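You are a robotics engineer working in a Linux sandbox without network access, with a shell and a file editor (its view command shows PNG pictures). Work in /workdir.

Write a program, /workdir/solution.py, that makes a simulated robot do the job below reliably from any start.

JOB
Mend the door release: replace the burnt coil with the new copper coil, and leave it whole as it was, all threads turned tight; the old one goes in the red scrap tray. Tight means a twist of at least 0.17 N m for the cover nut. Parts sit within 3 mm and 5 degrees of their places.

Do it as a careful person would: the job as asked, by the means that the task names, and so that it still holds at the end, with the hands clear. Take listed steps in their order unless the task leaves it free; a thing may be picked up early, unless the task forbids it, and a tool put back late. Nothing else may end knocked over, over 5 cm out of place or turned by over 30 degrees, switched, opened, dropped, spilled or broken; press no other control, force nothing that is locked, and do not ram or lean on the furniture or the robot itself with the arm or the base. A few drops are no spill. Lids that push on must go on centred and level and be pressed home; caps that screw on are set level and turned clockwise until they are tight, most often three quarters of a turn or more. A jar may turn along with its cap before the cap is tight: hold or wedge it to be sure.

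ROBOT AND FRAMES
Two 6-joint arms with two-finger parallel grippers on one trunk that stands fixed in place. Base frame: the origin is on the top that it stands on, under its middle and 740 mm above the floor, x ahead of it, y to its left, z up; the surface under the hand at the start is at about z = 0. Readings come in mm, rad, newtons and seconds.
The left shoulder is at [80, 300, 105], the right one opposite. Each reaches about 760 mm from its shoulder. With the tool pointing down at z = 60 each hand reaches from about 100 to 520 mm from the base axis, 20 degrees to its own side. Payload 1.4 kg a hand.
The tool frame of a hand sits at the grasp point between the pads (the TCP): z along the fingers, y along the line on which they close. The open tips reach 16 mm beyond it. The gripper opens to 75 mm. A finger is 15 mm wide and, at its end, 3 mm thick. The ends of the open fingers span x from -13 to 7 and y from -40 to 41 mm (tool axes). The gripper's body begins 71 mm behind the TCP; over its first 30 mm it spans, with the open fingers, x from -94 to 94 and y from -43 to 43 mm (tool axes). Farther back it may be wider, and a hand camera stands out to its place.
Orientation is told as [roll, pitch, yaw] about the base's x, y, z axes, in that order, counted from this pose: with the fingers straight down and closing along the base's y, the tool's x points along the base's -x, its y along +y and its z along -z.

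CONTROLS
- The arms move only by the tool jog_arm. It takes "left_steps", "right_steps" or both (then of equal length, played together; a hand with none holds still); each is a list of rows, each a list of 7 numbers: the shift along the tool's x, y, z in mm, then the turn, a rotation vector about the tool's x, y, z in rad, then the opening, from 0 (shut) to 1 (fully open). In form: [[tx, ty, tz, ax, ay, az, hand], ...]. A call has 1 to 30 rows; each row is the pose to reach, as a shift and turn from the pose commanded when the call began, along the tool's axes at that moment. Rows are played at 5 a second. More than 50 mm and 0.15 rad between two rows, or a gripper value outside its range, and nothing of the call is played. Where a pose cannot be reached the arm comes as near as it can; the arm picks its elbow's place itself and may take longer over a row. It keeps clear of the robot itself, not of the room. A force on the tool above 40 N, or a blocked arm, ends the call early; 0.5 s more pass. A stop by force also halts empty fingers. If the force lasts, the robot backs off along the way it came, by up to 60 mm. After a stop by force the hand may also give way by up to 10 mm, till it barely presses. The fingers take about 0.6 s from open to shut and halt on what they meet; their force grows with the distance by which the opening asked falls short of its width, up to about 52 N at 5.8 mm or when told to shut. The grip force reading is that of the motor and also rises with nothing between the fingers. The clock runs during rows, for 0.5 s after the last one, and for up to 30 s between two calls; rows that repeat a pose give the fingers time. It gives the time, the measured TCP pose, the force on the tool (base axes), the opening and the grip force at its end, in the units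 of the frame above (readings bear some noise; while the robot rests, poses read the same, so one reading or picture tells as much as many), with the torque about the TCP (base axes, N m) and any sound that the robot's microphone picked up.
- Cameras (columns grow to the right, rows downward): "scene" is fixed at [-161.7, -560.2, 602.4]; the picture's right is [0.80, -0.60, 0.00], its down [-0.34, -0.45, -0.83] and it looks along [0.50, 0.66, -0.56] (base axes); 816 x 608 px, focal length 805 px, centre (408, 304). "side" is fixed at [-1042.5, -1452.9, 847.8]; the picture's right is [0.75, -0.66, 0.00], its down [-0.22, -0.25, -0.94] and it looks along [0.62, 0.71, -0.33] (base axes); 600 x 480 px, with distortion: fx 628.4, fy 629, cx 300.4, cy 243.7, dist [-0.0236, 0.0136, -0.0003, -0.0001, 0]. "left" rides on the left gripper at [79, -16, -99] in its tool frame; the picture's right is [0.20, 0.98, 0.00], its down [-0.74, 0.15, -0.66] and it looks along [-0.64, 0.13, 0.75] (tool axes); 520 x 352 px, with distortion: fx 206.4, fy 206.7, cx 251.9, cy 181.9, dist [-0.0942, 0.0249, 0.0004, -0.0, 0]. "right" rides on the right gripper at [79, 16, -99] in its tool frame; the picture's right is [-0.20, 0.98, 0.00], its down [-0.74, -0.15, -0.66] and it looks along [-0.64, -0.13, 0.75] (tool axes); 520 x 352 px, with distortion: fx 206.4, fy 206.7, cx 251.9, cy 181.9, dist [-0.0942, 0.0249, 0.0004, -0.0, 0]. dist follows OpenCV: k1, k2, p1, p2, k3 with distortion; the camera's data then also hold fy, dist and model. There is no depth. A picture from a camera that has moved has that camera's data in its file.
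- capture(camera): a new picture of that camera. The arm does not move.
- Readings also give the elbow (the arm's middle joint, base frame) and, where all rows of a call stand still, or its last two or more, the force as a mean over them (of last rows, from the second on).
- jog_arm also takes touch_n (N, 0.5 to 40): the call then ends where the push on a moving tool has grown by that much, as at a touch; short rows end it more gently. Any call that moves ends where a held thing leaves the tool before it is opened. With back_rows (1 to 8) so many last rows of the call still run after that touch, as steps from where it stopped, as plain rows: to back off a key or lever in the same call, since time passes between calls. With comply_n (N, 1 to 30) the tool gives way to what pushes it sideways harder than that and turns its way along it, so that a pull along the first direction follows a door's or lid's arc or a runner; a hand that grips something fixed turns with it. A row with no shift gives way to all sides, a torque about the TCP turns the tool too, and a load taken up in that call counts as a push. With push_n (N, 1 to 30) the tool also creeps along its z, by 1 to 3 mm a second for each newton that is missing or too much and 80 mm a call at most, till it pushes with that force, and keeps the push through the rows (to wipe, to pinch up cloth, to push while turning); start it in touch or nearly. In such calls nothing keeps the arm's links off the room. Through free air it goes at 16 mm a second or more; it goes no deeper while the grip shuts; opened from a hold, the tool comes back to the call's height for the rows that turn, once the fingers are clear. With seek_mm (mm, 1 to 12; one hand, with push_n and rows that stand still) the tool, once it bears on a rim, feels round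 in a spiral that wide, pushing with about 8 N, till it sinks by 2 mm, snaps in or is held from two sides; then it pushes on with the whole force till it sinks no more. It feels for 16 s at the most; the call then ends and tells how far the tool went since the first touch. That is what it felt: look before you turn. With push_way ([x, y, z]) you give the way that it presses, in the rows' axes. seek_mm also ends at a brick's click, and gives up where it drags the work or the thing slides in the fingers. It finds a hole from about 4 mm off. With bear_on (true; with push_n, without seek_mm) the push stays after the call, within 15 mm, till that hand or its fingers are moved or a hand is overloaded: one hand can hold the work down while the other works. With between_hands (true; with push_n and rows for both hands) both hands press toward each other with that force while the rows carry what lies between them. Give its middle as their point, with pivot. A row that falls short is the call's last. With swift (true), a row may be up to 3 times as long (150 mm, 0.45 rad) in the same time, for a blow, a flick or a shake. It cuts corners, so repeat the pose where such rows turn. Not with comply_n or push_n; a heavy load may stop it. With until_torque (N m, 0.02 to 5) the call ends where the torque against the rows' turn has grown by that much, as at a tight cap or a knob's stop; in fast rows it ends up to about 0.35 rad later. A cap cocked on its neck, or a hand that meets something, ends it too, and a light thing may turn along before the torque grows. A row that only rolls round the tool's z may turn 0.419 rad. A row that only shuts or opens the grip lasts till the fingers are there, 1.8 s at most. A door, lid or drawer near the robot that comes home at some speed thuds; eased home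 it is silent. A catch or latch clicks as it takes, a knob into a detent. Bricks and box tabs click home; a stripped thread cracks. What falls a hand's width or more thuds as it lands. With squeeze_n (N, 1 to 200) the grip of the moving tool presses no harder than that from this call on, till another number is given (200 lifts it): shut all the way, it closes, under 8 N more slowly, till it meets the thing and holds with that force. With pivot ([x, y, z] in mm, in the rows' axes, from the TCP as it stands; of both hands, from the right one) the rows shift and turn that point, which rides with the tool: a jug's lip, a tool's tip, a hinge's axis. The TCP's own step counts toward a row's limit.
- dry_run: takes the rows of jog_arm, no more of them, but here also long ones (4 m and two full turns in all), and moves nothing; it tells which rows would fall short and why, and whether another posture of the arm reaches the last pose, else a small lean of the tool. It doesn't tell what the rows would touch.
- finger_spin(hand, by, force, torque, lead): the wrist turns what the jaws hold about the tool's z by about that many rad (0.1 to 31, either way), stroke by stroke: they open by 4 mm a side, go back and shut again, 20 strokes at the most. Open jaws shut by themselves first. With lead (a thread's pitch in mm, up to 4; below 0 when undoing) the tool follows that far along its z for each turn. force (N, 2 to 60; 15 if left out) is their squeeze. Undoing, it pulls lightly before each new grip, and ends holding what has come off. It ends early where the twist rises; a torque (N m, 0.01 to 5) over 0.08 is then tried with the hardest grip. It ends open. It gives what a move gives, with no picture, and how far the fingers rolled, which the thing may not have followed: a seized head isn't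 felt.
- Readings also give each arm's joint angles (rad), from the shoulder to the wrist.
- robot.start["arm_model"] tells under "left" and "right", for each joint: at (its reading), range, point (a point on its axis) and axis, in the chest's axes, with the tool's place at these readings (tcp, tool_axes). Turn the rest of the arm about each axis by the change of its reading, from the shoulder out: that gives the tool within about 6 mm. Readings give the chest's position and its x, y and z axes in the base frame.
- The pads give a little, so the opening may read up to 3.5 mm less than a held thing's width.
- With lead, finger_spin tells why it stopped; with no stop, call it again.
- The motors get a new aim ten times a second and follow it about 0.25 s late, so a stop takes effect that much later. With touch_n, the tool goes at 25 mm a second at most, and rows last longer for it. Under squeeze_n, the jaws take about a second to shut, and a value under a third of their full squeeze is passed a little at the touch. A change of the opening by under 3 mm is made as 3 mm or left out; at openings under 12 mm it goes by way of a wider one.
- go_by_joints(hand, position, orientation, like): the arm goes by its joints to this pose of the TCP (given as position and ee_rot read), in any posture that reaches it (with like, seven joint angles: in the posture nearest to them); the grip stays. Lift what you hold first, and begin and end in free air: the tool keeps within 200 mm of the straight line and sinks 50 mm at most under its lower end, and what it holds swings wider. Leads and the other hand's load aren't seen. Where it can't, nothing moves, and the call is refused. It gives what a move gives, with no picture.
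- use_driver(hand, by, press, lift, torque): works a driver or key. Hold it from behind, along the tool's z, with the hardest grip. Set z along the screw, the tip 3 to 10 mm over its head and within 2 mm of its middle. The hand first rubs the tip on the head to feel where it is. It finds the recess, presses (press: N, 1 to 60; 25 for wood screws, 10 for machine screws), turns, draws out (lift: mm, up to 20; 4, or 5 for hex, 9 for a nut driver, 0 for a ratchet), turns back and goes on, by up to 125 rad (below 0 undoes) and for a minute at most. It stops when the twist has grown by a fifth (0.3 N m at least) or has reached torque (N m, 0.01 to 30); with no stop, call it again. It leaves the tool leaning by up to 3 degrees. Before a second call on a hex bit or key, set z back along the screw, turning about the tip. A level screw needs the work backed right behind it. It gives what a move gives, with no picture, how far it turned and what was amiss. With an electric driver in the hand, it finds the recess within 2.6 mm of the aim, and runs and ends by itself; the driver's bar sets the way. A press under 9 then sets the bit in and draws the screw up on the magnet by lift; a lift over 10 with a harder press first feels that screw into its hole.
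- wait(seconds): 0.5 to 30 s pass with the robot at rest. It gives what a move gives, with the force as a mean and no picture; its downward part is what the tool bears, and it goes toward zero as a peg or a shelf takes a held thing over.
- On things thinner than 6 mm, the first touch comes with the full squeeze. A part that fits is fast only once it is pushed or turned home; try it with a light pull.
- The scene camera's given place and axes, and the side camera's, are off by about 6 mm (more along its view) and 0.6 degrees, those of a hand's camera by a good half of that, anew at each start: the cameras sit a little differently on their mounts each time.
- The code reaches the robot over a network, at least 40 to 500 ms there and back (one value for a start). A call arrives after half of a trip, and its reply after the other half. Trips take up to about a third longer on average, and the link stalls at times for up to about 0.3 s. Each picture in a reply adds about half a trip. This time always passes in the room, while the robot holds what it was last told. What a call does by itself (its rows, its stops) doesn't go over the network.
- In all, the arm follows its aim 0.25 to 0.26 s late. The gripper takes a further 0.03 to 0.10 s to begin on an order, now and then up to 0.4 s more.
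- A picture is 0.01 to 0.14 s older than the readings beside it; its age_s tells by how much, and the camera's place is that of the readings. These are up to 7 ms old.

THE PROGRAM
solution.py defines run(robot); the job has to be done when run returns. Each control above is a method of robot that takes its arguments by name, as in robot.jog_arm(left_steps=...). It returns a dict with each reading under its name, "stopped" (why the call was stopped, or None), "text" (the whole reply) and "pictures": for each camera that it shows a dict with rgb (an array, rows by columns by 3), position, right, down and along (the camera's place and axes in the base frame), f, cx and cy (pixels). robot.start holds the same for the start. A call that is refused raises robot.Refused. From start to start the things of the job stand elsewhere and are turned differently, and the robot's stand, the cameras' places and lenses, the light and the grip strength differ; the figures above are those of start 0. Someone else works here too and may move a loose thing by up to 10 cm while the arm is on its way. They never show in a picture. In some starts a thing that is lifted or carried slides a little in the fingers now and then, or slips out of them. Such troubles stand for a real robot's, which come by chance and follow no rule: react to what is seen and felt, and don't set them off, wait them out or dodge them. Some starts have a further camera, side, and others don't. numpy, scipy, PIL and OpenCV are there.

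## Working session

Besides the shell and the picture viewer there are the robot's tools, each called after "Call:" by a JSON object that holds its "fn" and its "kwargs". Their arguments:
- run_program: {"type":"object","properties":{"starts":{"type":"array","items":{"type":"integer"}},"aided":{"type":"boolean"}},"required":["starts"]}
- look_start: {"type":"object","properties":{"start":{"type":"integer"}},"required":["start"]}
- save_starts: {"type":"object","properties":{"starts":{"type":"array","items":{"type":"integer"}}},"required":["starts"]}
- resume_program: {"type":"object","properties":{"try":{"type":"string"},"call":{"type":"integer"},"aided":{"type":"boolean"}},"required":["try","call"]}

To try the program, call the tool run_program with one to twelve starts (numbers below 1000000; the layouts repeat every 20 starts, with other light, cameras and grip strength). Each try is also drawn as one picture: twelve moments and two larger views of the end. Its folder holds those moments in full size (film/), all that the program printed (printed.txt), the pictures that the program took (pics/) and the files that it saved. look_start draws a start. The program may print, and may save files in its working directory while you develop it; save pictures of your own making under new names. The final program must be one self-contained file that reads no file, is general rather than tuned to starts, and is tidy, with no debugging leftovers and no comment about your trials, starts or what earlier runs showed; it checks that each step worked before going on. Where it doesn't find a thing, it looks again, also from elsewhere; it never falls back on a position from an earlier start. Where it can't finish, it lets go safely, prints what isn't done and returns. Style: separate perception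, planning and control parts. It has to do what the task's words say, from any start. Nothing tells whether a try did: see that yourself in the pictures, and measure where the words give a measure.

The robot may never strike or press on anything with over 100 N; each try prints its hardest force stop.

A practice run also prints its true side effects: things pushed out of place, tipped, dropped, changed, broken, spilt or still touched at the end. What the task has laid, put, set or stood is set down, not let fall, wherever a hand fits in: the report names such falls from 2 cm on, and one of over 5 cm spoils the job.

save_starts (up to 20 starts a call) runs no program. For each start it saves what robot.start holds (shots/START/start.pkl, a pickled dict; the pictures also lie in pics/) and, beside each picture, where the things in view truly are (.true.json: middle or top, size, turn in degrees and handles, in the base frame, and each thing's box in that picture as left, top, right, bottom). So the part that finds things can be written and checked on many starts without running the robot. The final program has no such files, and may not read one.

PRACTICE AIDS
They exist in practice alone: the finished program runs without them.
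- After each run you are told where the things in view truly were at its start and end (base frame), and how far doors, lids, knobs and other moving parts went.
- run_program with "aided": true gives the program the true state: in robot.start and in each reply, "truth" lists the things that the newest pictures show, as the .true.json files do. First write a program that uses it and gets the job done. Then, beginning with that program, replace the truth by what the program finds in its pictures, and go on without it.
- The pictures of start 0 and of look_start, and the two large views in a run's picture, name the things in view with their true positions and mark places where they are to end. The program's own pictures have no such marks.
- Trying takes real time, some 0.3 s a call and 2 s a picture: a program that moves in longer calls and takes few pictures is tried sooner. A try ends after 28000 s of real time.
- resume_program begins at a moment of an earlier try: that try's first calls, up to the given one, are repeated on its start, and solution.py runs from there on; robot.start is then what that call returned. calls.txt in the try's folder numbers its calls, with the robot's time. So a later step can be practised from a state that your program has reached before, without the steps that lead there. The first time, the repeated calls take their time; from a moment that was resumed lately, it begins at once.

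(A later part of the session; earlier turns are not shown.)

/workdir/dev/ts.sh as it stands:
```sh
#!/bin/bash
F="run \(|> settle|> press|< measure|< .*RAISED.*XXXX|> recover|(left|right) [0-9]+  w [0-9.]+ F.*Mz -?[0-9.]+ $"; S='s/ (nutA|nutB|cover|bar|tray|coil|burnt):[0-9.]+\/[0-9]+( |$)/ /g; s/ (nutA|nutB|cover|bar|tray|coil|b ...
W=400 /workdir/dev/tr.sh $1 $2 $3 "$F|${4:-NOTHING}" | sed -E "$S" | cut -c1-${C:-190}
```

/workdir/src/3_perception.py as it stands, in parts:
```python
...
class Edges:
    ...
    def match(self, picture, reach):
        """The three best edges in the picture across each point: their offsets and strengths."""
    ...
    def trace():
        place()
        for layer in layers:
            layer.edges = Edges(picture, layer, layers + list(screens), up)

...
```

```bash
cd /workdir; cat dev/tr.sh dev/tt.py; C=230 dev/ts.sh 026_start73 186 210 | head -70
```

```text
#!/bin/bash
# tr.sh RUN from to [filter-regex-to-drop]
awk -v a=$2 -v b=$3 '{n=substr($1,2,length($1)-2)+0; if(n>=a&&n<=b) print}' /workdir/runs/$1/trace.txt | grep -v "> travel\|> approach\|> find\|> plan_\|> measure" | grep -vE "${4:-NOTHING}" | sed -E 's/bench:/b:/; s/ +jog_arm//; s/ +track (left|right)//; s/; the commanded pose is now the measured one//; s/ t [0-9.]+ w/ w/; s/ [0-9.]+s$//' | cut -c1-${W:-210}
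# tt.py RUN from to name-substring : truth of things at looks
import sys,glob; sys.path.insert(0,'/workdir/dev')
from wrap import *
last=None
for x in sorted(glob.glob('/workdir/runs/%s/look_*.pkl'%sys.argv[1])):
    n=int(x[-8:-4])
    if int(sys.argv[2])<=n<=int(sys.argv[3]):
        s=pickle.load(open(x,'rb'))
        t=[(t['name'][:12],f(np.array(t['centre'])-s['origin'],0),t['yaw'],t['tilt'],t['foot_top_z']) for t in s['truth'] if any(k in t['name'] for k in sys.argv[4].split(','))]
        if t!=last: print(n,*[' '.join(map(str,u))+' |' for u in t])
        last=t
[186] right 12  w 53.8 F [-0.3, 0.3, -5.0] Mz 0.02 
[187] look (1.5 2.1 114.0)(-0.1 0.5 90.2)  b:0.91/53 cover:0.79/52HELD(-0.2 0.0 -33.3)(-0.2 0.1 179.9)at(1.5 1.7 80.7)(-0.2 -0.4 -89.9)err(0.5 0.8 -0.3) 
[187] > park  cover
[187] < plan_parking (95.4 -51.9 8.0)(0.0 0.0 -89.9)
[187] INJECT drop cover at (64.1 -34.0 68.2)(-0.1 -0.1 -90.4)
[188] right 13  w 2.5 F [-3.9, -0.4, 1.5] Mz -0.04 
[188] < travel RAISED the cover slipped out of the right hand
[188] < park RAISED the cover slipped out of the right hand
[188] RECOVER step 6 call 188
[189] right 4  w 23.6 F [-1.0, -0.1, 1.0] Mz -0.02 
[190] right 6  w 23.6 F [0.2, 0.3, 0.3] Mz 0.0 
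[191] right 25  w 74.3 F [11.6, 4.2, 2.6] Mz 0.08 
[192] look (94.6 -52.9 132.1)(3.6 -1.2 -46.2)  b:0.69/202 tray:0.59/99err(0.0 -1.3 -0.8)
[192] > seek_fallen  right  cover 
[192] > locate  cover  
[192] < locate ev16 q0.61 (75.3 -19.6 53.9)up(-0.06 0.99 0.09)
[193] right 14  w 74.3 F [-0.3, -0.8, 3.1] Mz -0.06 
[194] look (54.5 -21.7 118.7)(1.2 -1.8 10.8)  b:0.77/311 cover:0.17/85err(-66.5 9.8 26.9)tilt180 tray:0.57/91
[194] > locate  cover   
[194] < locate ev-5 q0.33 (71.7 -4.2 49.6)up(0.08 0.84 -0.54)
[195] right 14  w 74.3 F [11.0, 5.9, 4.5] Mz 0.07 
[196] look (69.1 1.9 134.1)(3.7 -0.9 -45.9)  b:0.74/285 coil:0.79/73 
[196] > seek_fallen  right  cover 
[196] > locate  cover  
[196] < locate ev18 q0.57 (73.5 17.7 80.8)up(0.11 0.99 -0.07)
[197] right 15  w 74.3 F [-11.0, -7.3, -5.7] Mz -0.1 
[198] look (51.8 16.4 144.2)(3.0 -7.0 11.0)  b:0.74/232 cover:0.38/99err(-68.5 49.0 50.4)tilt180 tray:0.53/47
[198] > locate  cover   
[198] < locate ev-10 q0.35 (43.3 -9.8 3.1)up(0.06 0.00 1.00)
[199] right 9  w 74.3 F [8.4, 4.4, 3.4] Mz 0.09 
[200] look (-30.7 2.2 136.4)(0.1 -0.4 -0.1)  b:0.86/223 burnt:0.43/27 
[200] > seek_fallen  right  cover 
[200] > locate  cover  
[200] < locate ev15 q0.72 (50.1 -4.4 31.7)up(0.08 1.00 -0.03)
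[201] right 14  w 74.3 F [0.7, 0.1, 4.1] Mz -0.05 
[202] look (30.2 -2.6 102.8)(0.0 -0.5 57.5)  b:0.74/168 cover:0.31/52err(-91.9 27.9 2.1)tilt180 
[202] > locate  cover   
[202] < locate ev2 q0.44 (54.2 -7.2 28.5)up(0.06 1.00 -0.07)
[203] right 16  w 74.3 F [-9.5, 0.4, -4.5] Mz 0.06 
[204] look (68.9 -218.3 134.2)(-0.1 -1.4 0.3)  b:0.80/117 tray:0.79/159err(0.3 -1.4 -0.8)
[204] > seek_fallen  right  cover 
[204] > locate  cover  
[204] < locate ev22 q0.62 (63.8 -272.3 50.7)up(-0.02 0.93 0.38)
[205] right 15  w 74.3 F [9.0, -0.2, 2.3] Mz -0.1 
[206] look (84.5 -272.2 121.2)(0.1 -0.1 57.8)  b:0.89/132 cover:0.72/85err(-34.3 -241.3 42.3)tilt180 
[206] > locate  cover   
[206] < locate ev23 q0.58 (81.0 -283.6 9.0)up(0.04 0.92 0.38)
[206] CHECKPOINT step 7 call 206
[206] STEP 7 take the retainer bar off
[206] < plan_pick <0.12 right (0.0 0.0 18.5)(0.0 0.0 180.0) 37.00>
[206] > pick  bar right (0.0 0.0 18.5)(0.0 0.0 180.0) 37.00
[207] right 19  w 38.7 F [-3.3, -3.8, -0.2] Mz 0.1 
[208] look (-3.7 -2.4 62.1)(0.9 0.3 89.5)  b:0.74/130 coil:0.64/13
[209] right 9  w 38.7 F [-1.7, 0.2, 1.9] Mz -0.05 
[210] look (-1.1 0.6 65.1)(0.2 -0.0 90.3)  b:0.75/141 coil:0.64/23
```

```bash
cd /workdir; C=230 dev/ts.sh 026_start73 319 400 | head -120
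```

```text
[319] look (1.7 -0.3 88.0)(0.6 -0.3 90.0)  b:0.88/161 
[319] CHECKPOINT step 11 call 319
[319] STEP 11 fit the cover
[319] < plan_pick <48.42 right (-0.1 -13.0 21.0)(90.0 -0.0 -0.4) 63.02>
[319] < plan_pick <48.42 right (-0.1 -13.0 21.0)(90.0 -0.0 -0.4) 63.02>
[319] > pick  cover right (-0.1 -13.0 21.0)(90.0 -0.0 -0.4) 63.02
[320] right 24  w 63.2 F [7.0, -1.7, 1.8] Mz 0.09 
[321] right 7  w 63.2 F [7.8, -3.4, 1.3] Mz 0.11 
[322] look (79.3 -283.2 74.5)(20.0 -0.5 -89.4)  b:0.42/18 cover:0.44/77err(-27.4 -253.2 -13.3)tilt180 burnt:0.76/118err(0.0 -1.6 -0.4) tray:0.63/166err(0.5 -1.4 -0.8)
[322] < pick RAISED the cover is not where it was
[322] RECOVER step 11 call 322
[323] right 6  w 63.2 F [-0.7, 0.5, -0.7] Mz -0.04 
[324] right 24  w 75.1 F [10.6, -1.6, 3.1] Mz -0.02 
[325] right 7  w 75.1 F [10.6, -2.1, 1.8] Mz -0.07 
[326] look (100.8 -286.5 133.2)(0.0 0.1 91.1)  b:0.96/70 
[326] > seek_fallen  right  cover 
[326] > locate  cover  
[326] < locate ev3 q0.49 (3.1 -357.5 3.5)up(0.00 -0.14 0.99)
[327] right 20  w 75.1 F [9.3, -1.2, 2.2] Mz 0.07 
[328] look (71.7 -221.3 135.1)(-0.4 -2.3 -0.2)  b:0.87/111 
[328] > seek_fallen  right  cover 
[328] > locate  cover  
[328] < locate ev13 q0.54 (61.4 -267.5 56.6)up(0.01 0.93 0.37)
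[329] right 14  w 75.1 F [9.7, 1.2, 2.4] Mz -0.07 
[330] look (81.6 -264.4 127.6)(0.2 -0.1 57.6)  b:0.90/128 cover:0.78/77err(-41.7 -236.4 45.0)tilt180 
[330] > locate  cover   
[330] < locate ev18 q0.53 (114.9 -283.6 34.6)up(-0.12 0.92 -0.37)
[331] right 14  w 75.1 F [6.3, -1.9, 3.1] Mz 0.08 
[332] look (-31.9 -221.5 138.9)(-0.2 -0.1 -0.5)  b:0.81/262 coil:0.63/41 
[332] > seek_fallen  right  cover 
[332] > locate  cover  
[332] < locate ev12 q0.79 (84.4 -274.8 32.3)up(-0.10 0.45 0.89)
[333] right 14  w 75.1 F [-9.0, 1.7, -3.5] Mz -0.04 
[334] look (97.2 -271.8 116.2)(-0.3 -0.1 57.2)  b:0.79/114 cover:0.49/127err(-26.0 -245.6 14.8)tilt180 
[334] > locate  cover   
[334] < locate ev43 q0.54 (108.2 -282.8 65.4)up(-0.06 0.98 -0.16)
[335] right 25  w 75.1 F [-2.2, -1.1, -3.5] Mz 0.07 
[336] look (70.8 -0.7 143.2)(4.5 -0.9 -46.9)  b:0.75/282 coil:0.70/65 
[336] > seek_fallen  right  cover 
[336] > locate  cover  
[336] < locate ev15 q0.68 (127.1 -31.1 8.0)up(-0.00 -0.00 1.00)
[337] right 14  w 75.1 F [-13.0, -4.7, -4.2] Mz -0.07 
[338] look (124.4 -32.3 87.3)(1.1 -5.2 10.5)  b:0.93/40 
[338] > locate  cover   
[338] < locate ev25 q0.68 (127.6 -31.6 8.0)up(0.00 0.00 1.00)
[338] < plan_pick <1.29 right (0.0 0.0 32.0)(0.0 0.0 180.0) 75.00>
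[338] > pick  cover right (0.0 0.0 32.0)(0.0 0.0 180.0) 75.00
[339] right 17  w 75.1 F [12.7, 5.2, 2.4] Mz -0.08 
[340] look (137.2 -30.9 77.3)(-2.7 -1.4 90.0)  b:0.60/153 cover:0.66/104err(1.7 -0.5 0.0)tilt180 
[341] right 10  w 75.1 F [11.8, 7.4, 0.7] Mz -0.06 
[342] look (126.8 -31.9 36.7)(0.7 0.3 90.2)  b:0.54/118 cover:0.43/52err(1.7 -0.5 0.0)tilt180 
[342] > spot  right  cover  150.00
[342] > locate_upright  cover 
[342] < locate_upright ev1 q0.37 (120.8 49.1 8.0)up(0.00 0.00 1.00)
[342] < settle RAISED the cover is not where it was
[342] < pick RAISED the cover is not where it was
[342] RECOVER step 11 call 342
[343] right 7  w 75.1 F [-5.1, -3.2, -3.8] Mz 0.01 
[344] right 25  w 75.1 F [12.2, 5.3, 4.8] Mz 0.07 
[345] look (124.8 -28.7 133.0)(7.2 -2.8 -46.1)  b:0.66/166 burnt:0.65/53err(-0.0 -1.3 -0.4) 
[345] > seek_fallen  right  cover 
[345] > locate  cover  
[345] < locate ev6 q0.55 (109.0 -129.0 35.0)up(0.00 1.00 0.00)
[346] right 8  w 75.1 F [11.4, 3.3, 4.4] Mz 0.06 
[347] look (75.8 2.5 135.0)(4.7 -1.4 -46.3)  b:0.75/301 tray:0.75/54
[347] > seek_fallen  right  cover 
[347] > locate  cover  
[347] < locate ev8 q0.58 (30.0 -140.4 9.2)up(-0.06 0.05 1.00)
[348] right 12  w 75.1 F [5.6, 5.3, 2.3] Mz -0.05 
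[349] look (-29.0 1.0 136.9)(0.5 -0.6 0.3)  b:0.89/239 burnt:0.68/73err(0.2 -1.5 -0.4) 
[349] > seek_fallen  right  cover 
[349] > locate  cover  
[349] < locate ev16 q0.70 (11.8 -8.7 31.2)up(0.03 0.99 0.16)
[350] right 14  w 75.1 F [-1.6, 0.3, 1.6] Mz -0.07 
[351] look (31.2 -10.0 99.9)(0.3 0.6 58.0)  b:0.84/175 cover:0.33/62err(-94.4 22.7 5.6)tilt180 
[351] > locate  cover   
[351] < locate ev14 q0.53 (4.4 -22.3 87.0)up(-0.06 0.99 0.13)
[352] right 15  w 75.1 F [-7.6, 1.3, -3.5] Mz 0.08 
[353] look (71.0 -222.2 133.6)(-0.3 -1.6 -0.5)  b:0.86/111 burnt:0.71/109err(0.1 -1.7 -0.4) tray:0.78/153err(0.3 -1.3 -0.8)
[353] > seek_fallen  right  cover 
[353] > locate  cover  
[353] < locate ev27 q0.67 (60.8 -263.5 58.3)up(-0.04 0.93 0.37)
[354] right 14  w 75.1 F [7.8, 1.0, 2.0] Mz -0.07 
[355] look (80.5 -262.7 130.0)(-0.3 -0.0 56.8)  b:0.90/127 cover:0.70/85err(-42.1 -232.9 45.1)tilt180 burnt:0.80/103err(0.2 -1.5 -0.4) 
[355] > locate  cover   
[355] < locate ev27 q0.60 (72.9 -276.3 9.9)up(-0.00 0.99 0.11)
[355] < plan_pick <48.18 right (0.0 -13.0 21.0)(90.0 -0.0 0.1) 63.02>
[355] < plan_pick <48.18 right (0.0 -13.0 21.0)(90.0 -0.0 0.1) 63.02>
[355] > pick  cover right (0.0 -13.0 21.0)(90.0 -0.0 0.1) 63.02
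[356] right 26  w 62.6 F [7.9, -2.2, 0.8] Mz 0.1 
[357] look (85.8 -274.8 74.3)(5.8 -0.2 -89.4)  b:0.85/33 cover:0.55/76err(-35.0 -244.9 -16.8)tilt180 burnt:0.73/110err(-0.3 -1.6 -0.4) 
[358] right 11  w 62.6 F [-0.6, 1.7, 6.7] Mz -0.1 
[359] look (87.5 -275.8 31.6)(6.7 0.0 -90.2)  b:0.83/14 cover:0.53/55err(-34.9 -244.9 -17.0)tilt180 burnt:0.58/100err(-0.3 -1.7 -0.4) 
[360] right 8  w 62.6 F [3.0, -1.4, 11.0] Mz -0.07 
[361] look (89.4 -276.6 31.7)(6.8 0.3 -90.6)  b:0.82/13 cover:0.46/51err(-34.9 -245.0 -17.0)tilt180 burnt:0.63/104err(-0.3 -1.7 -0.4) 
[362] right 8  w 62.6 F [-1.2, 1.6, 10.3] Mz -0.11 
[363] look (88.4 -274.0 31.8)(7.2 0.2 -90.3)  b:0.82/13 cover:0.46/55err(-35.0 -245.0 -17.1)tilt180 burnt:0.60/96err(-0.3 -1.6 -0.4) 
[364] right 8  w 62.6 F [-1.8, 1.5, 12.4] Mz -0.02 
[365] look (89.8 -274.5 31.9)(7.3 -0.1 -90.3)  b:0.82/13 cover:0.46/49err(-34.9 -245.0 -17.2)tilt180 burnt:0.64/100err(-0.3 -1.7 -0.4) 
[366] right 9  w 62.6 F [-0.4, -0.8, 13.2] Mz -0.1 
[367] look (88.4 -276.7 31.9)(7.2 -0.3 -90.3)  b:0.82/13 cover:0.52/55err(-35.0 -245.0 -17.2)tilt180 burnt:0.66/104err(-0.3 -1.7 -0.4) 
[368] right 9  w 62.6 F [3.0, -1.2, 15.6] Mz -0.02 
[369] look (88.9 -275.0 31.9)(7.2 0.2 -90.4)  b:0.82/13 cover:0.42/49err(-35.0 -245.0 -17.2)tilt180 burnt:0.64/99err(-0.4 -1.7 -0.4) 
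[369] < settle RAISED the cover is not where it was
[369] < pick RAISED the cover is not where it was
[369] RECOVER step 11 call 369
[370] right 10  w 62.6 F [-0.2, 1.5, -4.2] Mz -0.1 
[371] right 18  w 74.7 F [-1.1, -0.8, -4.0] Mz -0.09 
[372] look (90.3 -276.1 135.0)(-0.3 -4.1 -0.1)  b:0.87/54 
[372] > seek_fallen  right  cover 
[372] > locate  cover  
[372] < locate ev40 q0.83 (65.6 -272.4 49.4)up(-0.09 0.95 0.31)
[373] right 14  w 74.7 F [11.7, -1.3, 2.1] Mz -0.07 
[374] look (86.3 -273.4 122.3)(0.2 0.0 57.0)  b:0.85/134 cover:0.47/70err(-39.0 -243.4 34.8)tilt180 
[374] > locate  cover   
[374] < locate ev49 q0.65 (107.9 -270.7 60.6)up(-0.06 0.96 -0.28)
[374] < plan_pick <13.69 right (6.6 11.2 21.0)(-90.0 0.0 -30.7) 63.02>
[374] < plan_pick <13.69 right (6.6 11.2 21.0)(-90.0 0.0 -30.7) 63.02>
[374] > pick  cover right (6.6 11.2 21.0)(-90.0 0.0 -30.7) 63.02
[375] right 28  w 62.8 F [7.2, -6.6, 2.6] Mz 0.08 
```

```bash
cd /workdir; for r in runs/02[3456]*; do python3 - $r <<'E'
import sys,re
L=open(sys.argv[1]+'/trace.txt').read().split('\n'); inj=-9; seen=set(); step=''
for l in L:
    m=re.match(r'\[(\d+)\]',l)
    if not m: continue
    n=int(m.group(1))
    if 'STEP' in l: step=l.split('STEP')[1]
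    if 'INJECT drop' in l: inj=n
    if 'RAISED' in l and ('slipped' in l or 'slid' in l) and n-inj>3 and n not in seen:
        seen.add(n); print(sys.argv[1][5:],l[:100],'|',step)
E
done
```

```text
024_start29 [207] < travel RAISED the retainer bar slipped out of the right hand |  7 take the retainer bar off
024_start30 [264] < travel RAISED the new coil slipped out of the left hand |  9 fit the new coil
024_start30 [342] < travel RAISED the cover slipped out of the left hand |  11 fit the cover
024_start32 [323] < insert RAISED the cover has slid in the fingers |  11 fit the cover
024_start36 [322] < travel RAISED the cover slipped out of the right hand |  11 fit the cover
024_start36 [390] < insert RAISED the cover nut has slid in the fingers |  12 screw a cover nut on tight
025_start53 [581] < insert RAISED the cover nut has slid in the fingers |  12 screw a cover nut on tight
026_start56 [418] < insert RAISED the cover has slid in the fingers |  11 fit the cover
026_start57 [311] < insert RAISED the cover has slid in the fingers |  11 fit the cover
026_start60 [279] < travel RAISED the burnt coil slipped out of the right hand |  8 put the burnt coil in the scrap tray
026_start72 [298] < insert RAISED the cover has slid in the fingers |  11 fit the cover
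```

```bash
cd /workdir; C=250 dev/ts.sh 026_start57 296 322 | head -60; python3 dev/tt.py 026_start57 296 330 'release cover'
```

```text
[296] look (107.6 63.2 43.8)(0.9 0.2 -91.4)  b:0.66/164 cover:0.91/77err(1.5 0.5 0.0) 
[297] left 9  w 75.1 F [-0.6, -0.6, 2.4] Mz 0.05 
[298] look (107.6 61.1 41.5)(0.4 0.1 -91.4)  b:0.63/168 cover:0.91/76err(1.6 0.6 0.0) 
[299] left 4 {'squeeze_n': 28} w 53.7 F [-6.1, 3.6, 0.2] Mz 0.02 
[300] left 7  w 53.7 F [1.7, -0.6, -4.8] Mz 0.0 
[301] look (108.5 61.1 53.6)(0.4 0.0 -91.3)  b:0.71/182 cover:0.90/70HELD(-1.3 0.0 -33.5)(-0.3 -0.0 0.2)at(108.7 62.4 20.1)(0.1 -0.0 -91.0)err(1.7 0.4 0.1) 
[301] > insert  left cover (0.0 0.0 20.0)(0.0 0.0 -90.0)
[302] left 12  w 53.7 F [6.9, -6.6, 2.6] Mz -0.1 
[303] look (-1.6 -3.4 114.7)(-0.4 0.4 -90.3)  b:0.90/158 cover:0.82/64HELD(-1.4 -0.0 -33.5)(-0.4 0.0 0.2)at(-1.8 -1.8 81.2)(-0.8 0.4 -90.1)err(0.5 0.0 0.2)tilt1
[303] INJECT bias (1.0 -2.3)
[304] left 9  w 53.7 F [-0.9, -0.7, 1.9] Mz 0.1 
[305] look (0.5 -4.6 83.5)(0.7 0.0 -90.5)  b:0.86/153 cover:0.86/66HELD(-1.4 -0.1 -33.5)(-0.5 0.1 0.2)at(0.8 -3.2 50.0)(0.2 0.1 -90.3)err(0.8 -0.2 0.0)tilt1
[306] left 9  w 53.7 F [-0.9, -0.5, 1.3] Mz 0.09 
[307] look (1.8 -3.9 84.5)(0.5 -0.1 -90.2)  b:0.88/154 cover:0.84/67HELD(-1.5 -0.2 -33.4)(-0.6 0.1 0.2)at(1.9 -2.5 51.1)(-0.1 0.0 -90.0)err(0.9 0.5 0.1)
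[308] left 11  w 53.7 F [4.6, -4.3, 13.5] Mz 0.1 
[309] look (1.1 0.4 73.5)(0.1 0.4 -90.0)  b:0.87/133 cover:0.88/61HELD(3.2 -0.2 -34.0)(-0.5 -9.7 -0.0)at(1.0 -2.6 39.5)(-0.4 -9.3 -90.0)err(0.2 -0.2 0.2)tilt10
[309] > rub left (-0.1 -2.5 63.1)(0.5 9.7 -90.0) 2.20
[310] left 29  w 53.7 F [-1.5, 1.2, 6.7] Mz 0.08 
[311] look (0.7 5.6 72.6)(1.0 11.1 -90.0)  b:0.95/86 cover:0.91/58HELD(7.1 -0.2 -34.1)(-0.3 -18.0 -0.1)at(1.1 5.2 37.8)(0.6 -7.0 -90.2)err(-0.1 0.7 0.6)tilt7
[311] < insert RAISED the cover has slid in the fingers
[311] RECOVER step 11 call 311
[311] INJECT drop cover at (1.1 5.2 55.8)(0.6 -7.0 -90.2)
[312] left 8  w 0.0 F [2.4, -2.6, -2.0] Mz 0.06 
[312] < travel RAISED the cover slipped out of the left hand
[312] < recover RAISED the cover slipped out of the left hand
[312] RECOVER step 11 call 312
[313] left 4  w 21.1 F [-0.5, -0.3, -1.0] Mz 0.01 
[314] left 6  w 21.1 F [8.8, -8.8, 3.0] Mz -0.02 
[315] left 19  w 75.1 F [6.8, -5.6, 3.5] Mz -0.1 
[316] look (1.2 5.6 135.8)(-0.7 -1.0 -0.8)  b:0.64/320 burnt:0.39/6err(1.1 -1.6 -0.4) tray:0.70/94err(1.0 -1.4 -0.8)
[316] > seek_fallen  left  cover 
[316] > locate  cover  
[316] < locate ev64 q0.93 (0.4 9.3 34.4)up(-0.00 -0.00 1.00)
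[317] left 14  w 75.1 F [7.3, -5.3, 3.1] Mz -0.09 
[318] look (1.4 9.9 108.2)(-0.4 -0.1 56.5)  b:0.78/133 
[318] > locate  cover   
[318] < locate ev130 q0.90 (0.4 9.2 34.2)up(0.00 0.01 1.00)
[318] < plan_pick <0.08 left (0.0 0.0 32.0)(0.0 0.0 0.0) 75.00>
[318] > pick  cover left (0.0 0.0 32.0)(0.0 0.0 0.0) 75.00
[319] left 23  w 75.1 F [8.4, -6.7, 3.4] Mz 0.09 
[320] left 3  w 75.1 F [7.3, -5.5, 2.4] Mz 0.08 
[321] look (3.8 13.3 107.8)(-0.0 0.3 -89.4)  b:0.84/114 
[322] left 10  w 75.1 F [-1.5, 0.3, 3.2] Mz 0.1 
296 release cove (105 62 29) -91.0 0 [8.0, 50.0] |
301 release cove (107 62 41) -91.0 0 [20.0, 62.0] |
303 release cove (-2 -2 102) -90.0 1 [80.0, 124.0] |
305 release cove (0 -3 71) -90.0 1 [49.0, 92.0] |
307 release cove (1 -3 72) -90.0 0 [51.0, 93.0] |
309 release cove (1 1 60) -90.0 10 [30.0, 90.0] |
311 release cove (1 7 58) -90.0 7 [30.0, 86.0] |
316 release cove (1 9 55) -90.0 0 [34.0, 76.0] |
328 release cove (2 9 101) -90.0 0 [79.0, 122.0] |
330 release cove (92 79 38) -90.0 0 [17.0, 60.0] |
```

```bash
cd /workdir; C=250 dev/ts.sh 026_start55 356 393 | grep -v "> locate\|> seek" | head -70; python3 dev/tt.py 026_start55 356 430 'retain'
```

```text
[356] left 7  w 15.1 F [0.2, 0.3, -5.1] Mz -0.02 
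[357] look (-69.2 4.7 41.9)(0.4 -0.3 -90.6)  b:0.67/250 bar:0.84/75HELD(-0.7 0.1 -19.6)(0.0 -0.3 0.0)at(-69.0 5.2 22.3)(0.4 -0.6 -90.5)err(-1.0 -0.7 0.3) 
[357] > insert  left bar (0.0 0.0 48.0)(0.0 0.0 -90.0)
[357] INJECT drop retainer bar at (-27.6 2.1 86.1)(0.2 -0.3 -89.9)
[358] left 12  w 0.0 F [-3.7, 3.4, -0.9] Mz 0.1 
[358] < travel RAISED the retainer bar slipped out of the left hand
[358] < insert RAISED the retainer bar slipped out of the left hand
[358] RECOVER step 10 call 358
[359] left 4  w 21.1 F [1.3, -0.9, 1.3] Mz -0.01 
[360] left 6  w 21.1 F [-0.6, -0.1, -0.4] Mz 0.03 
[361] left 18  w 74.9 F [7.3, -5.7, 3.8] Mz -0.09 
[362] look (3.7 -2.5 136.2)(-0.4 -0.5 -0.2)  b:0.83/338 burnt:0.60/38err(-0.3 -1.4 -0.4) tray:0.77/110err(0.4 -1.4 -0.8)
[362] < locate ev126 q0.91 (-36.8 -7.7 8.0)up(0.00 0.00 1.00)
[363] left 14  w 74.9 F [4.1, -5.0, 0.5] Mz 0.08 
[364] look (-35.7 -3.4 102.4)(-0.3 0.3 -57.1)  b:0.81/277 coil:0.74/65
[364] < locate ev253 q0.92 (-36.9 -7.8 8.0)up(0.00 0.00 1.00)
[364] < plan_pick <35.07 left (0.0 0.0 18.5)(0.0 0.0 0.0) 37.00>
[364] > pick  bar left (0.0 0.0 18.5)(0.0 0.0 0.0) 37.00
[365] left 10  w 37.1 F [5.1, -6.8, 2.3] Mz 0.08 
[366] look (-37.9 -8.0 94.5)(-0.3 -0.1 -91.8)  b:0.81/336 coil:0.74/67
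[367] left 13  w 36.9 F [-0.7, -2.7, 12.4] Mz 0.14 
[368] look (-39.6 -7.0 37.1)(0.1 0.5 -91.4)  b:0.73/230 coil:0.44/50
[369] left 8  w 36.7 F [-0.6, -5.4, 15.0] Mz 0.09 
[370] look (-39.5 -7.2 37.0)(0.1 0.5 -91.5)  b:0.73/230 coil:0.41/50
[370] < settle RAISED the left hand does not settle at the retainer bar
[370] < pick RAISED the left hand does not settle at the retainer bar
[370] RECOVER step 10 call 370
[371] left 12  w 37.1 F [-0.4, 0.4, -4.3] Mz -0.05 
[371] < plan_pick <35.44 right (0.0 0.0 18.5)(0.0 0.0 180.0) 37.00>
[371] > pick  bar right (0.0 0.0 18.5)(0.0 0.0 180.0) 37.00
[371] > rest  left
[372] left 19  w 75.1 F [-5.8, -0.2, -5.4] Mz -0.1 
[373] right 23  w 36.9 F [-5.1, -10.8, -4.6] Mz -0.12 
[374] look (-41.0 -9.8 93.6)(0.8 0.3 88.1)  b:0.83/229 coil:0.48/51
[375] right 13  w 36.7 F [-0.5, 3.2, 9.0] Mz -0.09 
[376] look (-40.1 -9.3 36.3)(-0.4 0.4 88.4)  b:0.75/142 
[377] right 9  w 36.7 F [-2.3, 4.5, 10.5] Mz -0.12 
[378] look (-40.1 -8.3 36.2)(-0.4 0.2 88.1)  b:0.78/145 coil:0.60/25err(-1.4 -0.5 -0.4)
[378] < settle RAISED the right hand does not settle at the retainer bar
[378] < pick RAISED the right hand does not settle at the retainer bar
[378] RECOVER step 10 call 378
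[379] right 11  w 36.9 F [-1.2, -1.7, -4.6] Mz -0.02 
[379] < plan_pick <38.04 right (0.0 0.0 18.5)(0.0 0.0 180.0) 37.00>
[379] > pick  bar right (0.0 0.0 18.5)(0.0 0.0 180.0) 37.00
[380] right 6  w 36.9 F [-0.3, 1.2, 2.4] Mz -0.1 
[381] look (-38.8 -4.9 77.9)(-0.3 -0.3 88.6)  b:0.85/221 coil:0.54/49err(-1.4 -0.5 -0.4)
[382] right 11  w 36.7 F [0.6, 8.3, 15.1] Mz -0.14 
[383] look (-40.1 -8.7 36.5)(0.1 -0.1 88.5)  b:0.81/144 coil:0.63/22err(-1.4 0.5 -0.4)
[384] right 10  w 36.7 F [-0.5, 8.0, 16.5] Mz -0.09 
[385] look (-40.3 -11.0 36.3)(-0.1 0.4 88.2)  b:0.80/140 coil:0.66/17err(-1.4 0.5 -0.4)
[385] < settle RAISED the right hand does not settle at the retainer bar
[385] < pick RAISED the right hand does not settle at the retainer bar
[385] RECOVER step 10 call 385
[386] right 11  w 36.9 F [-3.7, -7.2, -3.7] Mz 0.02 
[386] < plan_pick <38.47 left (0.0 0.0 18.5)(0.0 0.0 0.0) 37.00>
[386] > pick  bar left (0.0 0.0 18.5)(0.0 0.0 0.0) 37.00
[386] > rest  right
[387] right 24  w 74.9 F [-6.5, 1.6, -5.2] Mz 0.1 
[388] left 20  w 37.1 F [-4.1, 7.0, -2.6] Mz 0.1 
[389] look (-36.7 -5.8 92.9)(-0.2 0.2 -91.6)  b:0.79/336 bar:0.89/108 coil:0.68/67err(-1.4 0.4 -0.4)
[390] left 13  w 36.7 F [0.1, -5.9, 17.4] Mz 0.02 
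[391] look (-39.4 -2.8 37.0)(0.0 1.1 -91.9)  b:0.75/219 bar:0.88/113 coil:0.43/46err(-1.4 0.4 -0.4)
[392] left 8  w 36.7 F [-1.4, -6.6, 19.6] Mz 0.05 
[393] look (-39.3 -5.4 36.9)(0.2 0.6 -91.8)  b:0.75/228 bar:0.86/112 coil:0.42/48err(-1.4 0.4 -0.4)
[393] < settle RAISED the left hand does not settle at the retainer bar
[393] < pick RAISED the left hand does not settle at the retainer bar
[393] RECOVER step 10 call 393
357 coil retaine (-68 6 27) -90.0 0 [22.0, 32.0] |
362 coil retaine (-37 -7 13) -92.0 0 [8.0, 18.0] |
```

```bash
cd /workdir; cat dev/show.py; python3 dev/show.py 026_start55 362,364,366,368,370,378 3 1
```

```text
# python dev/show.py RUN n1,n2 cols k [crop]  -> dev/a.png ; refits with current core
import sys; sys.path.insert(0,'/workdir/dev')
from wrap import *
ims=[]
for item in sys.argv[2].split(','):
    run,n=item.split('@') if '@' in item else (sys.argv[1],item)
    eye,pic,q,w,world=replay('/workdir/runs/%s/look_%04d.pkl'%(run,int(n))); b=eye.hand(q)
    L=eye.observe(pic,q,w,world); ok=L is not None
    if not ok: L=eye._fit(pic,q,w,world,1)[0]
    print(item,ok,pf(eye.hand(q)),'jump',f(eye.hand(q)[:3,3]-b[:3,3]),*['%s:%.2f/%d'%(k,L[p].quality,L[p].sought)+(pf(p.pose) if k!='bench' and p.place=='held' else '') for k,p in zip(['bench']+KEY,['bench']+world.parts) if p in L and L[p].sought>2])
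    ims.append(draw(pic,L.values(),int(sys.argv[4]),eval(sys.argv[5]) if len(sys.argv)>5 else None))
c=int(sys.argv[3])
while len(ims)%c: ims.append(ims[0]*0)
cv2.imwrite('/workdir/dev/a.png',np.vstack([np.hstack(ims[i:i+c]) for i in range(0,len(ims),c)]))
362 True (3.7 -2.5 136.2)(-0.4 -0.5 -0.2) jump (-0.5 -0.8 -0.1) bench:0.83/338 nutA:0.84/40 nutB:0.88/25 cover:0.78/81 burnt:0.60/38 coil:0.84/76 tray:0.77/110
364 True (-35.7 -3.4 102.4)(-0.3 0.3 -57.1) jump (0.9 1.5 0.5) bench:0.81/277 nutA:0.93/59 cover:0.87/57 bar:0.94/98 coil:0.74/65
366 True (-37.9 -8.0 94.5)(-0.3 -0.1 -91.8) jump (-0.3 -0.1 -0.5) bench:0.81/336 nutA:0.72/11 nutB:0.88/33 bar:0.90/107 coil:0.74/67
368 True (-39.6 -7.0 37.1)(0.1 0.5 -91.4) jump (-0.4 -0.6 1.1) bench:0.73/230 nutA:0.60/7 nutB:0.89/38 cover:0.44/2 bar:0.79/111 coil:0.44/50
370 True (-39.5 -7.2 37.0)(0.1 0.5 -91.5) jump (-0.0 -0.1 0.1) bench:0.73/230 nutA:0.60/7 nutB:0.89/38 bar:0.78/112 coil:0.41/50
378 True (-40.1 -8.3 36.2)(-0.4 0.2 88.1) jump (-0.1 0.1 0.2) bench:0.78/145 nutB:0.86/42 bar:0.88/119 coil:0.60/25
```

View /workdir/dev/a.png

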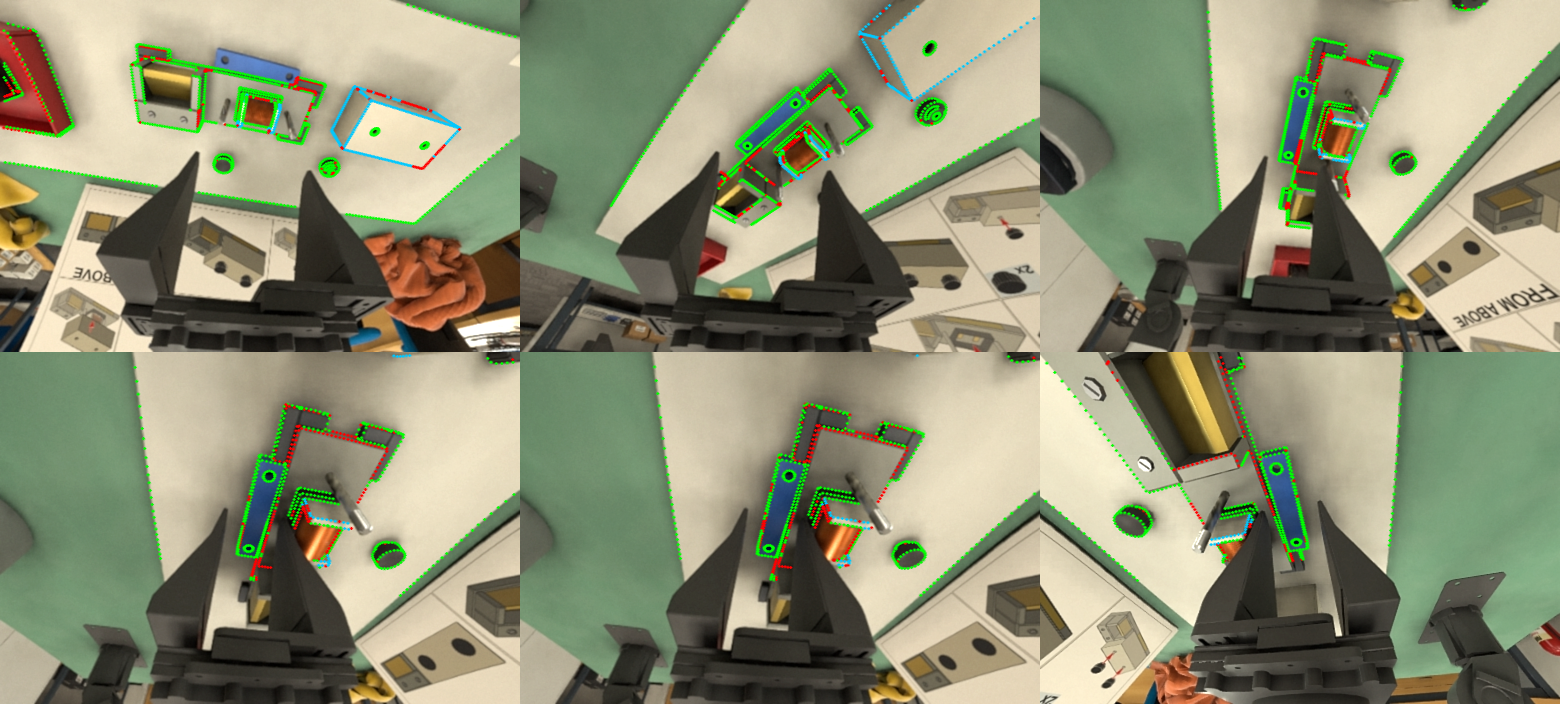

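```bash
cd /workdir; C=250 dev/ts.sh 026_start66 324 420 | grep -v "> locate\|> seek" | head -90; python3 dev/tt.py 026_start66 195 500 'release cover' | head -40
```

```text
[324] look (-0.7 -0.4 85.1)(-0.1 0.6 -90.0)  b:0.82/257 coil:0.88/74
[324] CHECKPOINT step 11 call 324
[324] STEP 11 fit the cover
[324] < plan_pick <7.10 right (3.8 0.0 33.4)(0.0 -17.2 180.0) 75.00>
[324] < plan_pick <7.10 right (3.8 0.0 33.4)(0.0 -17.2 180.0) 75.00>
[324] > pick  cover right (3.8 0.0 33.4)(0.0 -17.2 180.0) 75.00
[324] > rest  left
[325] left 21  w 75.0 F [5.5, 0.6, 2.8] Mz -0.08 
[326] right 22  w 74.8 F [-12.3, -6.8, -4.3] Mz -0.11 
[327] look (120.9 -53.4 80.5)(0.0 -16.3 90.0)  b:0.64/181 bar:0.84/72 
[328] right 10  w 74.8 F [1.6, 1.1, 3.3] Mz 0.07 
[329] look (119.0 -39.3 40.0)(0.3 -17.3 90.4)  b:0.53/136 
[329] > spot  right  cover  150.00
[329] < locate_upright ev8 q0.48 (133.9 67.1 8.0)up(0.00 0.00 1.00)
[329] < settle RAISED the cover is not where it was
[329] < pick RAISED the cover is not where it was
[329] RECOVER step 11 call 329
[330] right 6  w 74.8 F [1.3, 2.1, 0.5] Mz 0.01 
[331] right 26  w 74.8 F [12.3, 6.5, 4.2] Mz 0.03 
[332] look (122.6 -33.2 140.3)(11.9 -6.6 -23.5)  b:0.64/155 burnt:0.76/33err(0.7 -1.7 -0.4) tray:0.77/92err(0.3 -1.3 -0.8)
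[332] < locate ev15 q0.66 (121.0 -37.0 8.0)up(-0.00 -0.00 1.00)
[333] right 16  w 74.8 F [13.0, 7.1, 2.7] Mz 0.08 
[334] look (120.9 -36.9 75.5)(-0.7 -0.2 -81.1)  b:0.69/232 cover:0.58/102err(0.7 -2.7 0.0)tilt180 
[334] < locate ev14 q0.57 (121.8 -36.9 8.0)up(0.00 -0.00 1.00)
[334] < plan_pick <7.69 left (-7.3 0.0 31.7)(0.0 -34.4 -0.0) 75.00>
[334] < plan_pick <7.54 right (0.0 0.0 32.0)(0.0 0.0 0.0) 75.00>
[334] > pick  cover right (0.0 0.0 32.0)(0.0 0.0 0.0) 75.00
[335] right 7  w 74.8 F [10.7, 7.4, 1.8] Mz 0.09 
[336] look (121.0 -37.5 75.1)(-1.3 0.4 -86.9)  b:0.72/264 coil:0.67/50
[337] right 10  w 74.8 F [-4.7, -2.4, 1.4] Mz -0.1 
[338] look (121.0 -36.2 40.3)(-0.2 1.1 -86.4)  b:0.57/211 coil:0.62/57
[339] right 9  w 74.8 F [-0.1, 1.2, 3.0] Mz -0.11 
[340] look (123.1 -37.2 42.9)(0.1 1.2 -86.7)  b:0.57/212 coil:0.66/56
[341] right 9  w 74.8 F [0.2, 0.1, 3.1] Mz -0.13 
[342] look (122.4 -37.2 40.7)(-0.3 1.0 -86.7)  b:0.54/208 coil:0.64/57
[343] right 4 {'squeeze_n': 28} w 53.8 F [-0.9, -0.9, -1.0] Mz -0.04 
[344] right 7  w 53.8 F [-7.2, -3.8, -4.1] Mz -0.1 
[345] look (121.1 -38.1 54.4)(-0.8 0.6 -86.6)  b:0.64/244 cover:0.57/69HELD(0.1 0.0 -32.3)(-0.0 -0.8 0.1)at(120.6 -37.9 22.2)(-0.8 -0.2 -86.5)err(0.9 0.2 -0.8)tilt179 
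[345] > park  cover 
[345] < plan_parking (-44.9 185.1 8.0)(0.0 0.0 -41.5)
[345] INJECT drop cover at (-32.1 168.0 38.0)(-0.1 -0.0 -44.6)
[346] right 27  w 0.0 F [7.3, 3.3, 8.3] Mz 0.2 
[346] < travel RAISED the cover slipped out of the right hand
[346] < park RAISED the cover slipped out of the right hand
[346] RECOVER step 11 call 346
[347] right 4  w 20.9 F [10.3, 7.9, 2.9] Mz 0.04 
[348] right 6  w 20.7 F [11.2, 8.2, 4.4] Mz -0.01 
[348] > rest  right
[349] right 29  w 75.0 F [5.7, 1.0, 4.3] Mz -0.1 
[350] left 12  w 75.0 F [-6.5, 4.3, -4.1] Mz -0.08 
[351] look (-45.3 185.5 134.3)(-0.2 0.0 0.0)  b:0.72/246 nutA:0.00/30err(28.2 24.3 0.0) 
[351] > spot  left  nutA  150.00
[351] < locate_upright ev18 q0.32 (-12.1 81.9 8.0)up(0.00 0.00 1.00)
[351] < locate ev26 q0.73 (-46.6 135.8 17.2)up(-0.15 -0.02 0.99)
[352] left 14  w 75.0 F [0.9, -0.4, 3.2] Mz 0.14 
[353] look (-49.4 138.3 98.4)(-0.1 0.3 -57.1)  b:0.78/82 cover:0.57/79err(0.8 -1.2 -3.0)tilt171
[353] < locate ev41 q0.69 (-42.5 130.5 9.7)up(-0.22 -0.01 0.98)
[353] < plan_pick <0.03 left (0.0 0.0 32.0)(0.0 0.0 0.0) 75.00>
[353] > pick  cover left (0.0 0.0 32.0)(0.0 0.0 0.0) 75.00
[354] left 8  w 75.0 F [5.1, -3.9, 2.5] Mz -0.08 
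[355] look (-54.6 142.5 97.4)(1.0 -12.9 -48.6)  b:0.85/122 cover:0.64/76err(2.6 -2.8 -6.5)tilt171 
[356] left 12  w 75.0 F [-0.3, -1.7, 3.7] Mz 0.06 
[357] look (-49.0 137.4 40.3)(0.4 -11.3 -48.1)  b:0.91/63 cover:0.45/52err(2.9 -2.9 -6.2)tilt171
[358] left 4 {'squeeze_n': 28} w 53.8 F [1.8, -2.2, 0.0] Mz 0.01 
[359] left 8  w 53.8 F [-1.0, 0.3, -6.0] Mz 0.01 
[360] look (-49.6 136.9 61.3)(0.2 -11.0 -48.2)  b:0.95/65 cover:0.27/53HELD(1.7 -0.0 -31.1)(-0.0 0.2 0.0)at(-44.5 131.4 31.1)(0.2 -10.8 -48.2)err(3.8 -3.7 -6.3)tilt172
[360] > park  cover
[360] < plan_parking (-44.9 185.1 8.0)(0.0 0.0 -48.2)
[361] left 8  w 53.8 F [-0.1, -0.9, 2.0] Mz 0.11 
[362] look (-46.8 183.7 48.9)(-0.3 -0.7 -48.2)  b:0.94/45 cover:0.46/49HELD(10.8 -0.0 -23.0)(0.2 -8.9 -0.2)at(-39.6 175.3 26.1)(-0.1 -9.6 -48.4)err(6.1 -7.1 0.8)tilt178
[362] > put_down  left cover (-44.9 185.1 8.0)(0.0 0.0 -48.2)
[363] left 4  w 53.8 F [-5.7, 3.7, -1.5] Mz -0.08 
[364] left 7  w 53.8 F [-2.8, 1.3, 4.8] Mz -0.13 
[365] look (-47.9 186.4 38.7)(-0.5 8.2 -47.6)  b:0.92/40 cover:0.52/49HELD(11.2 -0.2 -19.6)(0.5 -13.7 -0.1)at(-42.5 180.0 17.7)(-0.0 -5.5 -47.7)err(6.1 -6.5 2.6)tilt173
[366] left 4  w 74.8 F [1.1, -0.2, -0.6] Mz 0.0 
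[367] left 10  w 74.8 F [1.5, 2.6, -4.4] Mz -0.12 
[368] look (-43.8 181.8 82.2)(-0.7 8.5 -47.6)  b:0.95/52 cover:0.29/74err(8.1 -8.5 0.0)tilt180
[368] > spot  left  cover  150.00
[368] < locate_upright ev9 q0.54 (19.2 113.2 8.0)up(0.00 0.00 1.00)
[368] < put_down RAISED the cover is not where it was
[368] < park RAISED the cover is not where it was
[368] RECOVER step 11 call 368
[369] left 6  w 74.8 F [3.5, -1.2, 1.8] Mz -0.02 
[370] left 13  w 74.8 F [6.0, -3.1, 3.7] Mz -0.08 
[371] look (-45.9 181.2 136.9)(-0.1 0.1 -0.5)  b:0.76/250 nutA:0.00/29err(28.2 24.3 0.0) 
[371] > spot  left  nutA  150.00
[371] < locate_upright ev31 q0.77 (-27.7 78.9 8.0)up(0.00 0.00 1.00)
[371] < find RAISED the cover nut is not where it was
[371] RECOVER step 11 call 371
[372] left 6  w 74.8 F [0.4, 0.6, 0.2] Mz 0.01 
196 release cove (2 2 99) -90.0 2 [76.0, 122.0] |
201 release cove (121 -37 29) -90.0 180 [8.0, 50.0] |
345 release cove (120 -38 44) -87.0 179 [22.0, 65.0] |
351 release cove (-49 138 37) -48.0 171 [8.0, 66.0] |
360 release cove (-51 138 58) -49.0 172 [29.0, 87.0] |
362 release cove (-48 185 46) -49.0 178 [23.0, 69.0] |
365 release cove (-50 188 36) -48.0 173 [8.0, 64.0] |
368 release cove (-52 190 29) -48.0 180 [8.0, 50.0] |
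412 release cove (-52 190 42) -48.0 180 [21.0, 63.0] |
414 release cove (-4 1 103) -90.0 178 [79.0, 126.0] |
416 release cove (-4 0 93) -90.0 178 [71.0, 115.0] |
421 release cove (96 71 36) -90.0 178 [14.0, 59.0] |
424 release cove (95 69 33) -90.0 176 [8.0, 59.0] |
427 release cove (96 68 29) -90.0 180 [8.0, 50.0] |
440 release cove (95 68 41) -91.0 180 [20.0, 62.0] |
442 release cove (95 116 39) -91.0 169 [8.0, 70.0] |
445 release cove (96 121 34) -90.0 175 [8.0, 60.0] |
448 release cove (96 123 29) -90.0 180 [8.0, 50.0] |
460 release cove (97 123 29) -86.0 180 [8.0, 50.0] |
488 release cove (97 123 39) -86.0 180 [18.0, 60.0] |
490 release cove (-3 1 104) -90.0 177 [80.0, 128.0] |
492 release cove (-3 1 93) -90.0 178 [71.0, 115.0] |
494 release cove (-4 1 93) -90.0 178 [71.0, 115.0] |
497 release cove (95 71 37) -89.0 179 [16.0, 59.0] |
500 release cove (96 68 29) -90.0 179 [8.0, 51.0] |
```

```bash
cd /workdir; cat dev/raw.py; python3 dev/raw.py 026_start66 334:0:0,336:0:0,353:0:0,368:0:0 520 352 1.5 2 2>&1 | tail -2; python3 dev/tt.py 026_start56 210 600 'release cover' | head -8
```

```text
# python dev/raw.py RUN n:x0:y0,... w h k cols -> dev/a.png raw crops
import sys,pickle,cv2,numpy as np
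sys.path.insert(0,'/workdir/dev'); import wrap
w,h,k,c=map(int,sys.argv[3:7]); ims=[]
for it in sys.argv[2].split(','):
    n,x,y=it.split(':'); run,n=n.split('@') if '@' in n else (sys.argv[1],n); x,y=int(x),int(y)
    im=cv2.imdecode(pickle.load(open('/workdir/runs/%s/look_%04d.pkl'%(run,int(n)),'rb'))['png'],1)[:,:,::-1]
    ims.append(cv2.resize(im[y:y+h,x:x+w],None,fx=k,fy=k,interpolation=cv2.INTER_CUBIC))
while len(ims)%c: ims.append(ims[0]*0)
cv2.imwrite('/workdir/dev/a.png',np.vstack([np.hstack(ims[i:i+c]) for i in range(0,len(ims),c)]))
    ^^^^^^^
ValueError: invalid literal for int() with base 10: '1.5'
210 release cove (1 -1 41) -90.0 0 [20.0, 62.0] |
213 release cove (2 0 98) -90.0 2 [76.0, 121.0] |
218 release cove (123 -34 29) -90.0 180 [8.0, 50.0] |
338 release cove (123 -35 33) -87.0 180 [12.0, 54.0] |
340 release cove (-7 -6 102) -90.0 178 [78.0, 125.0] |
342 release cove (-10 -9 93) -89.0 179 [72.0, 114.0] |
344 release cove (-5 -4 93) -90.0 179 [72.0, 114.0] |
347 release cove (95 -40 48) -90.0 180 [27.0, 69.0] |
```

```bash
cd /workdir; python3 dev/raw.py 026_start66 334:80:0,336:80:0,353:80:0,368:80:0,355:80:0,332:80:100 360 250 2 2
```

```text
(no output)
```

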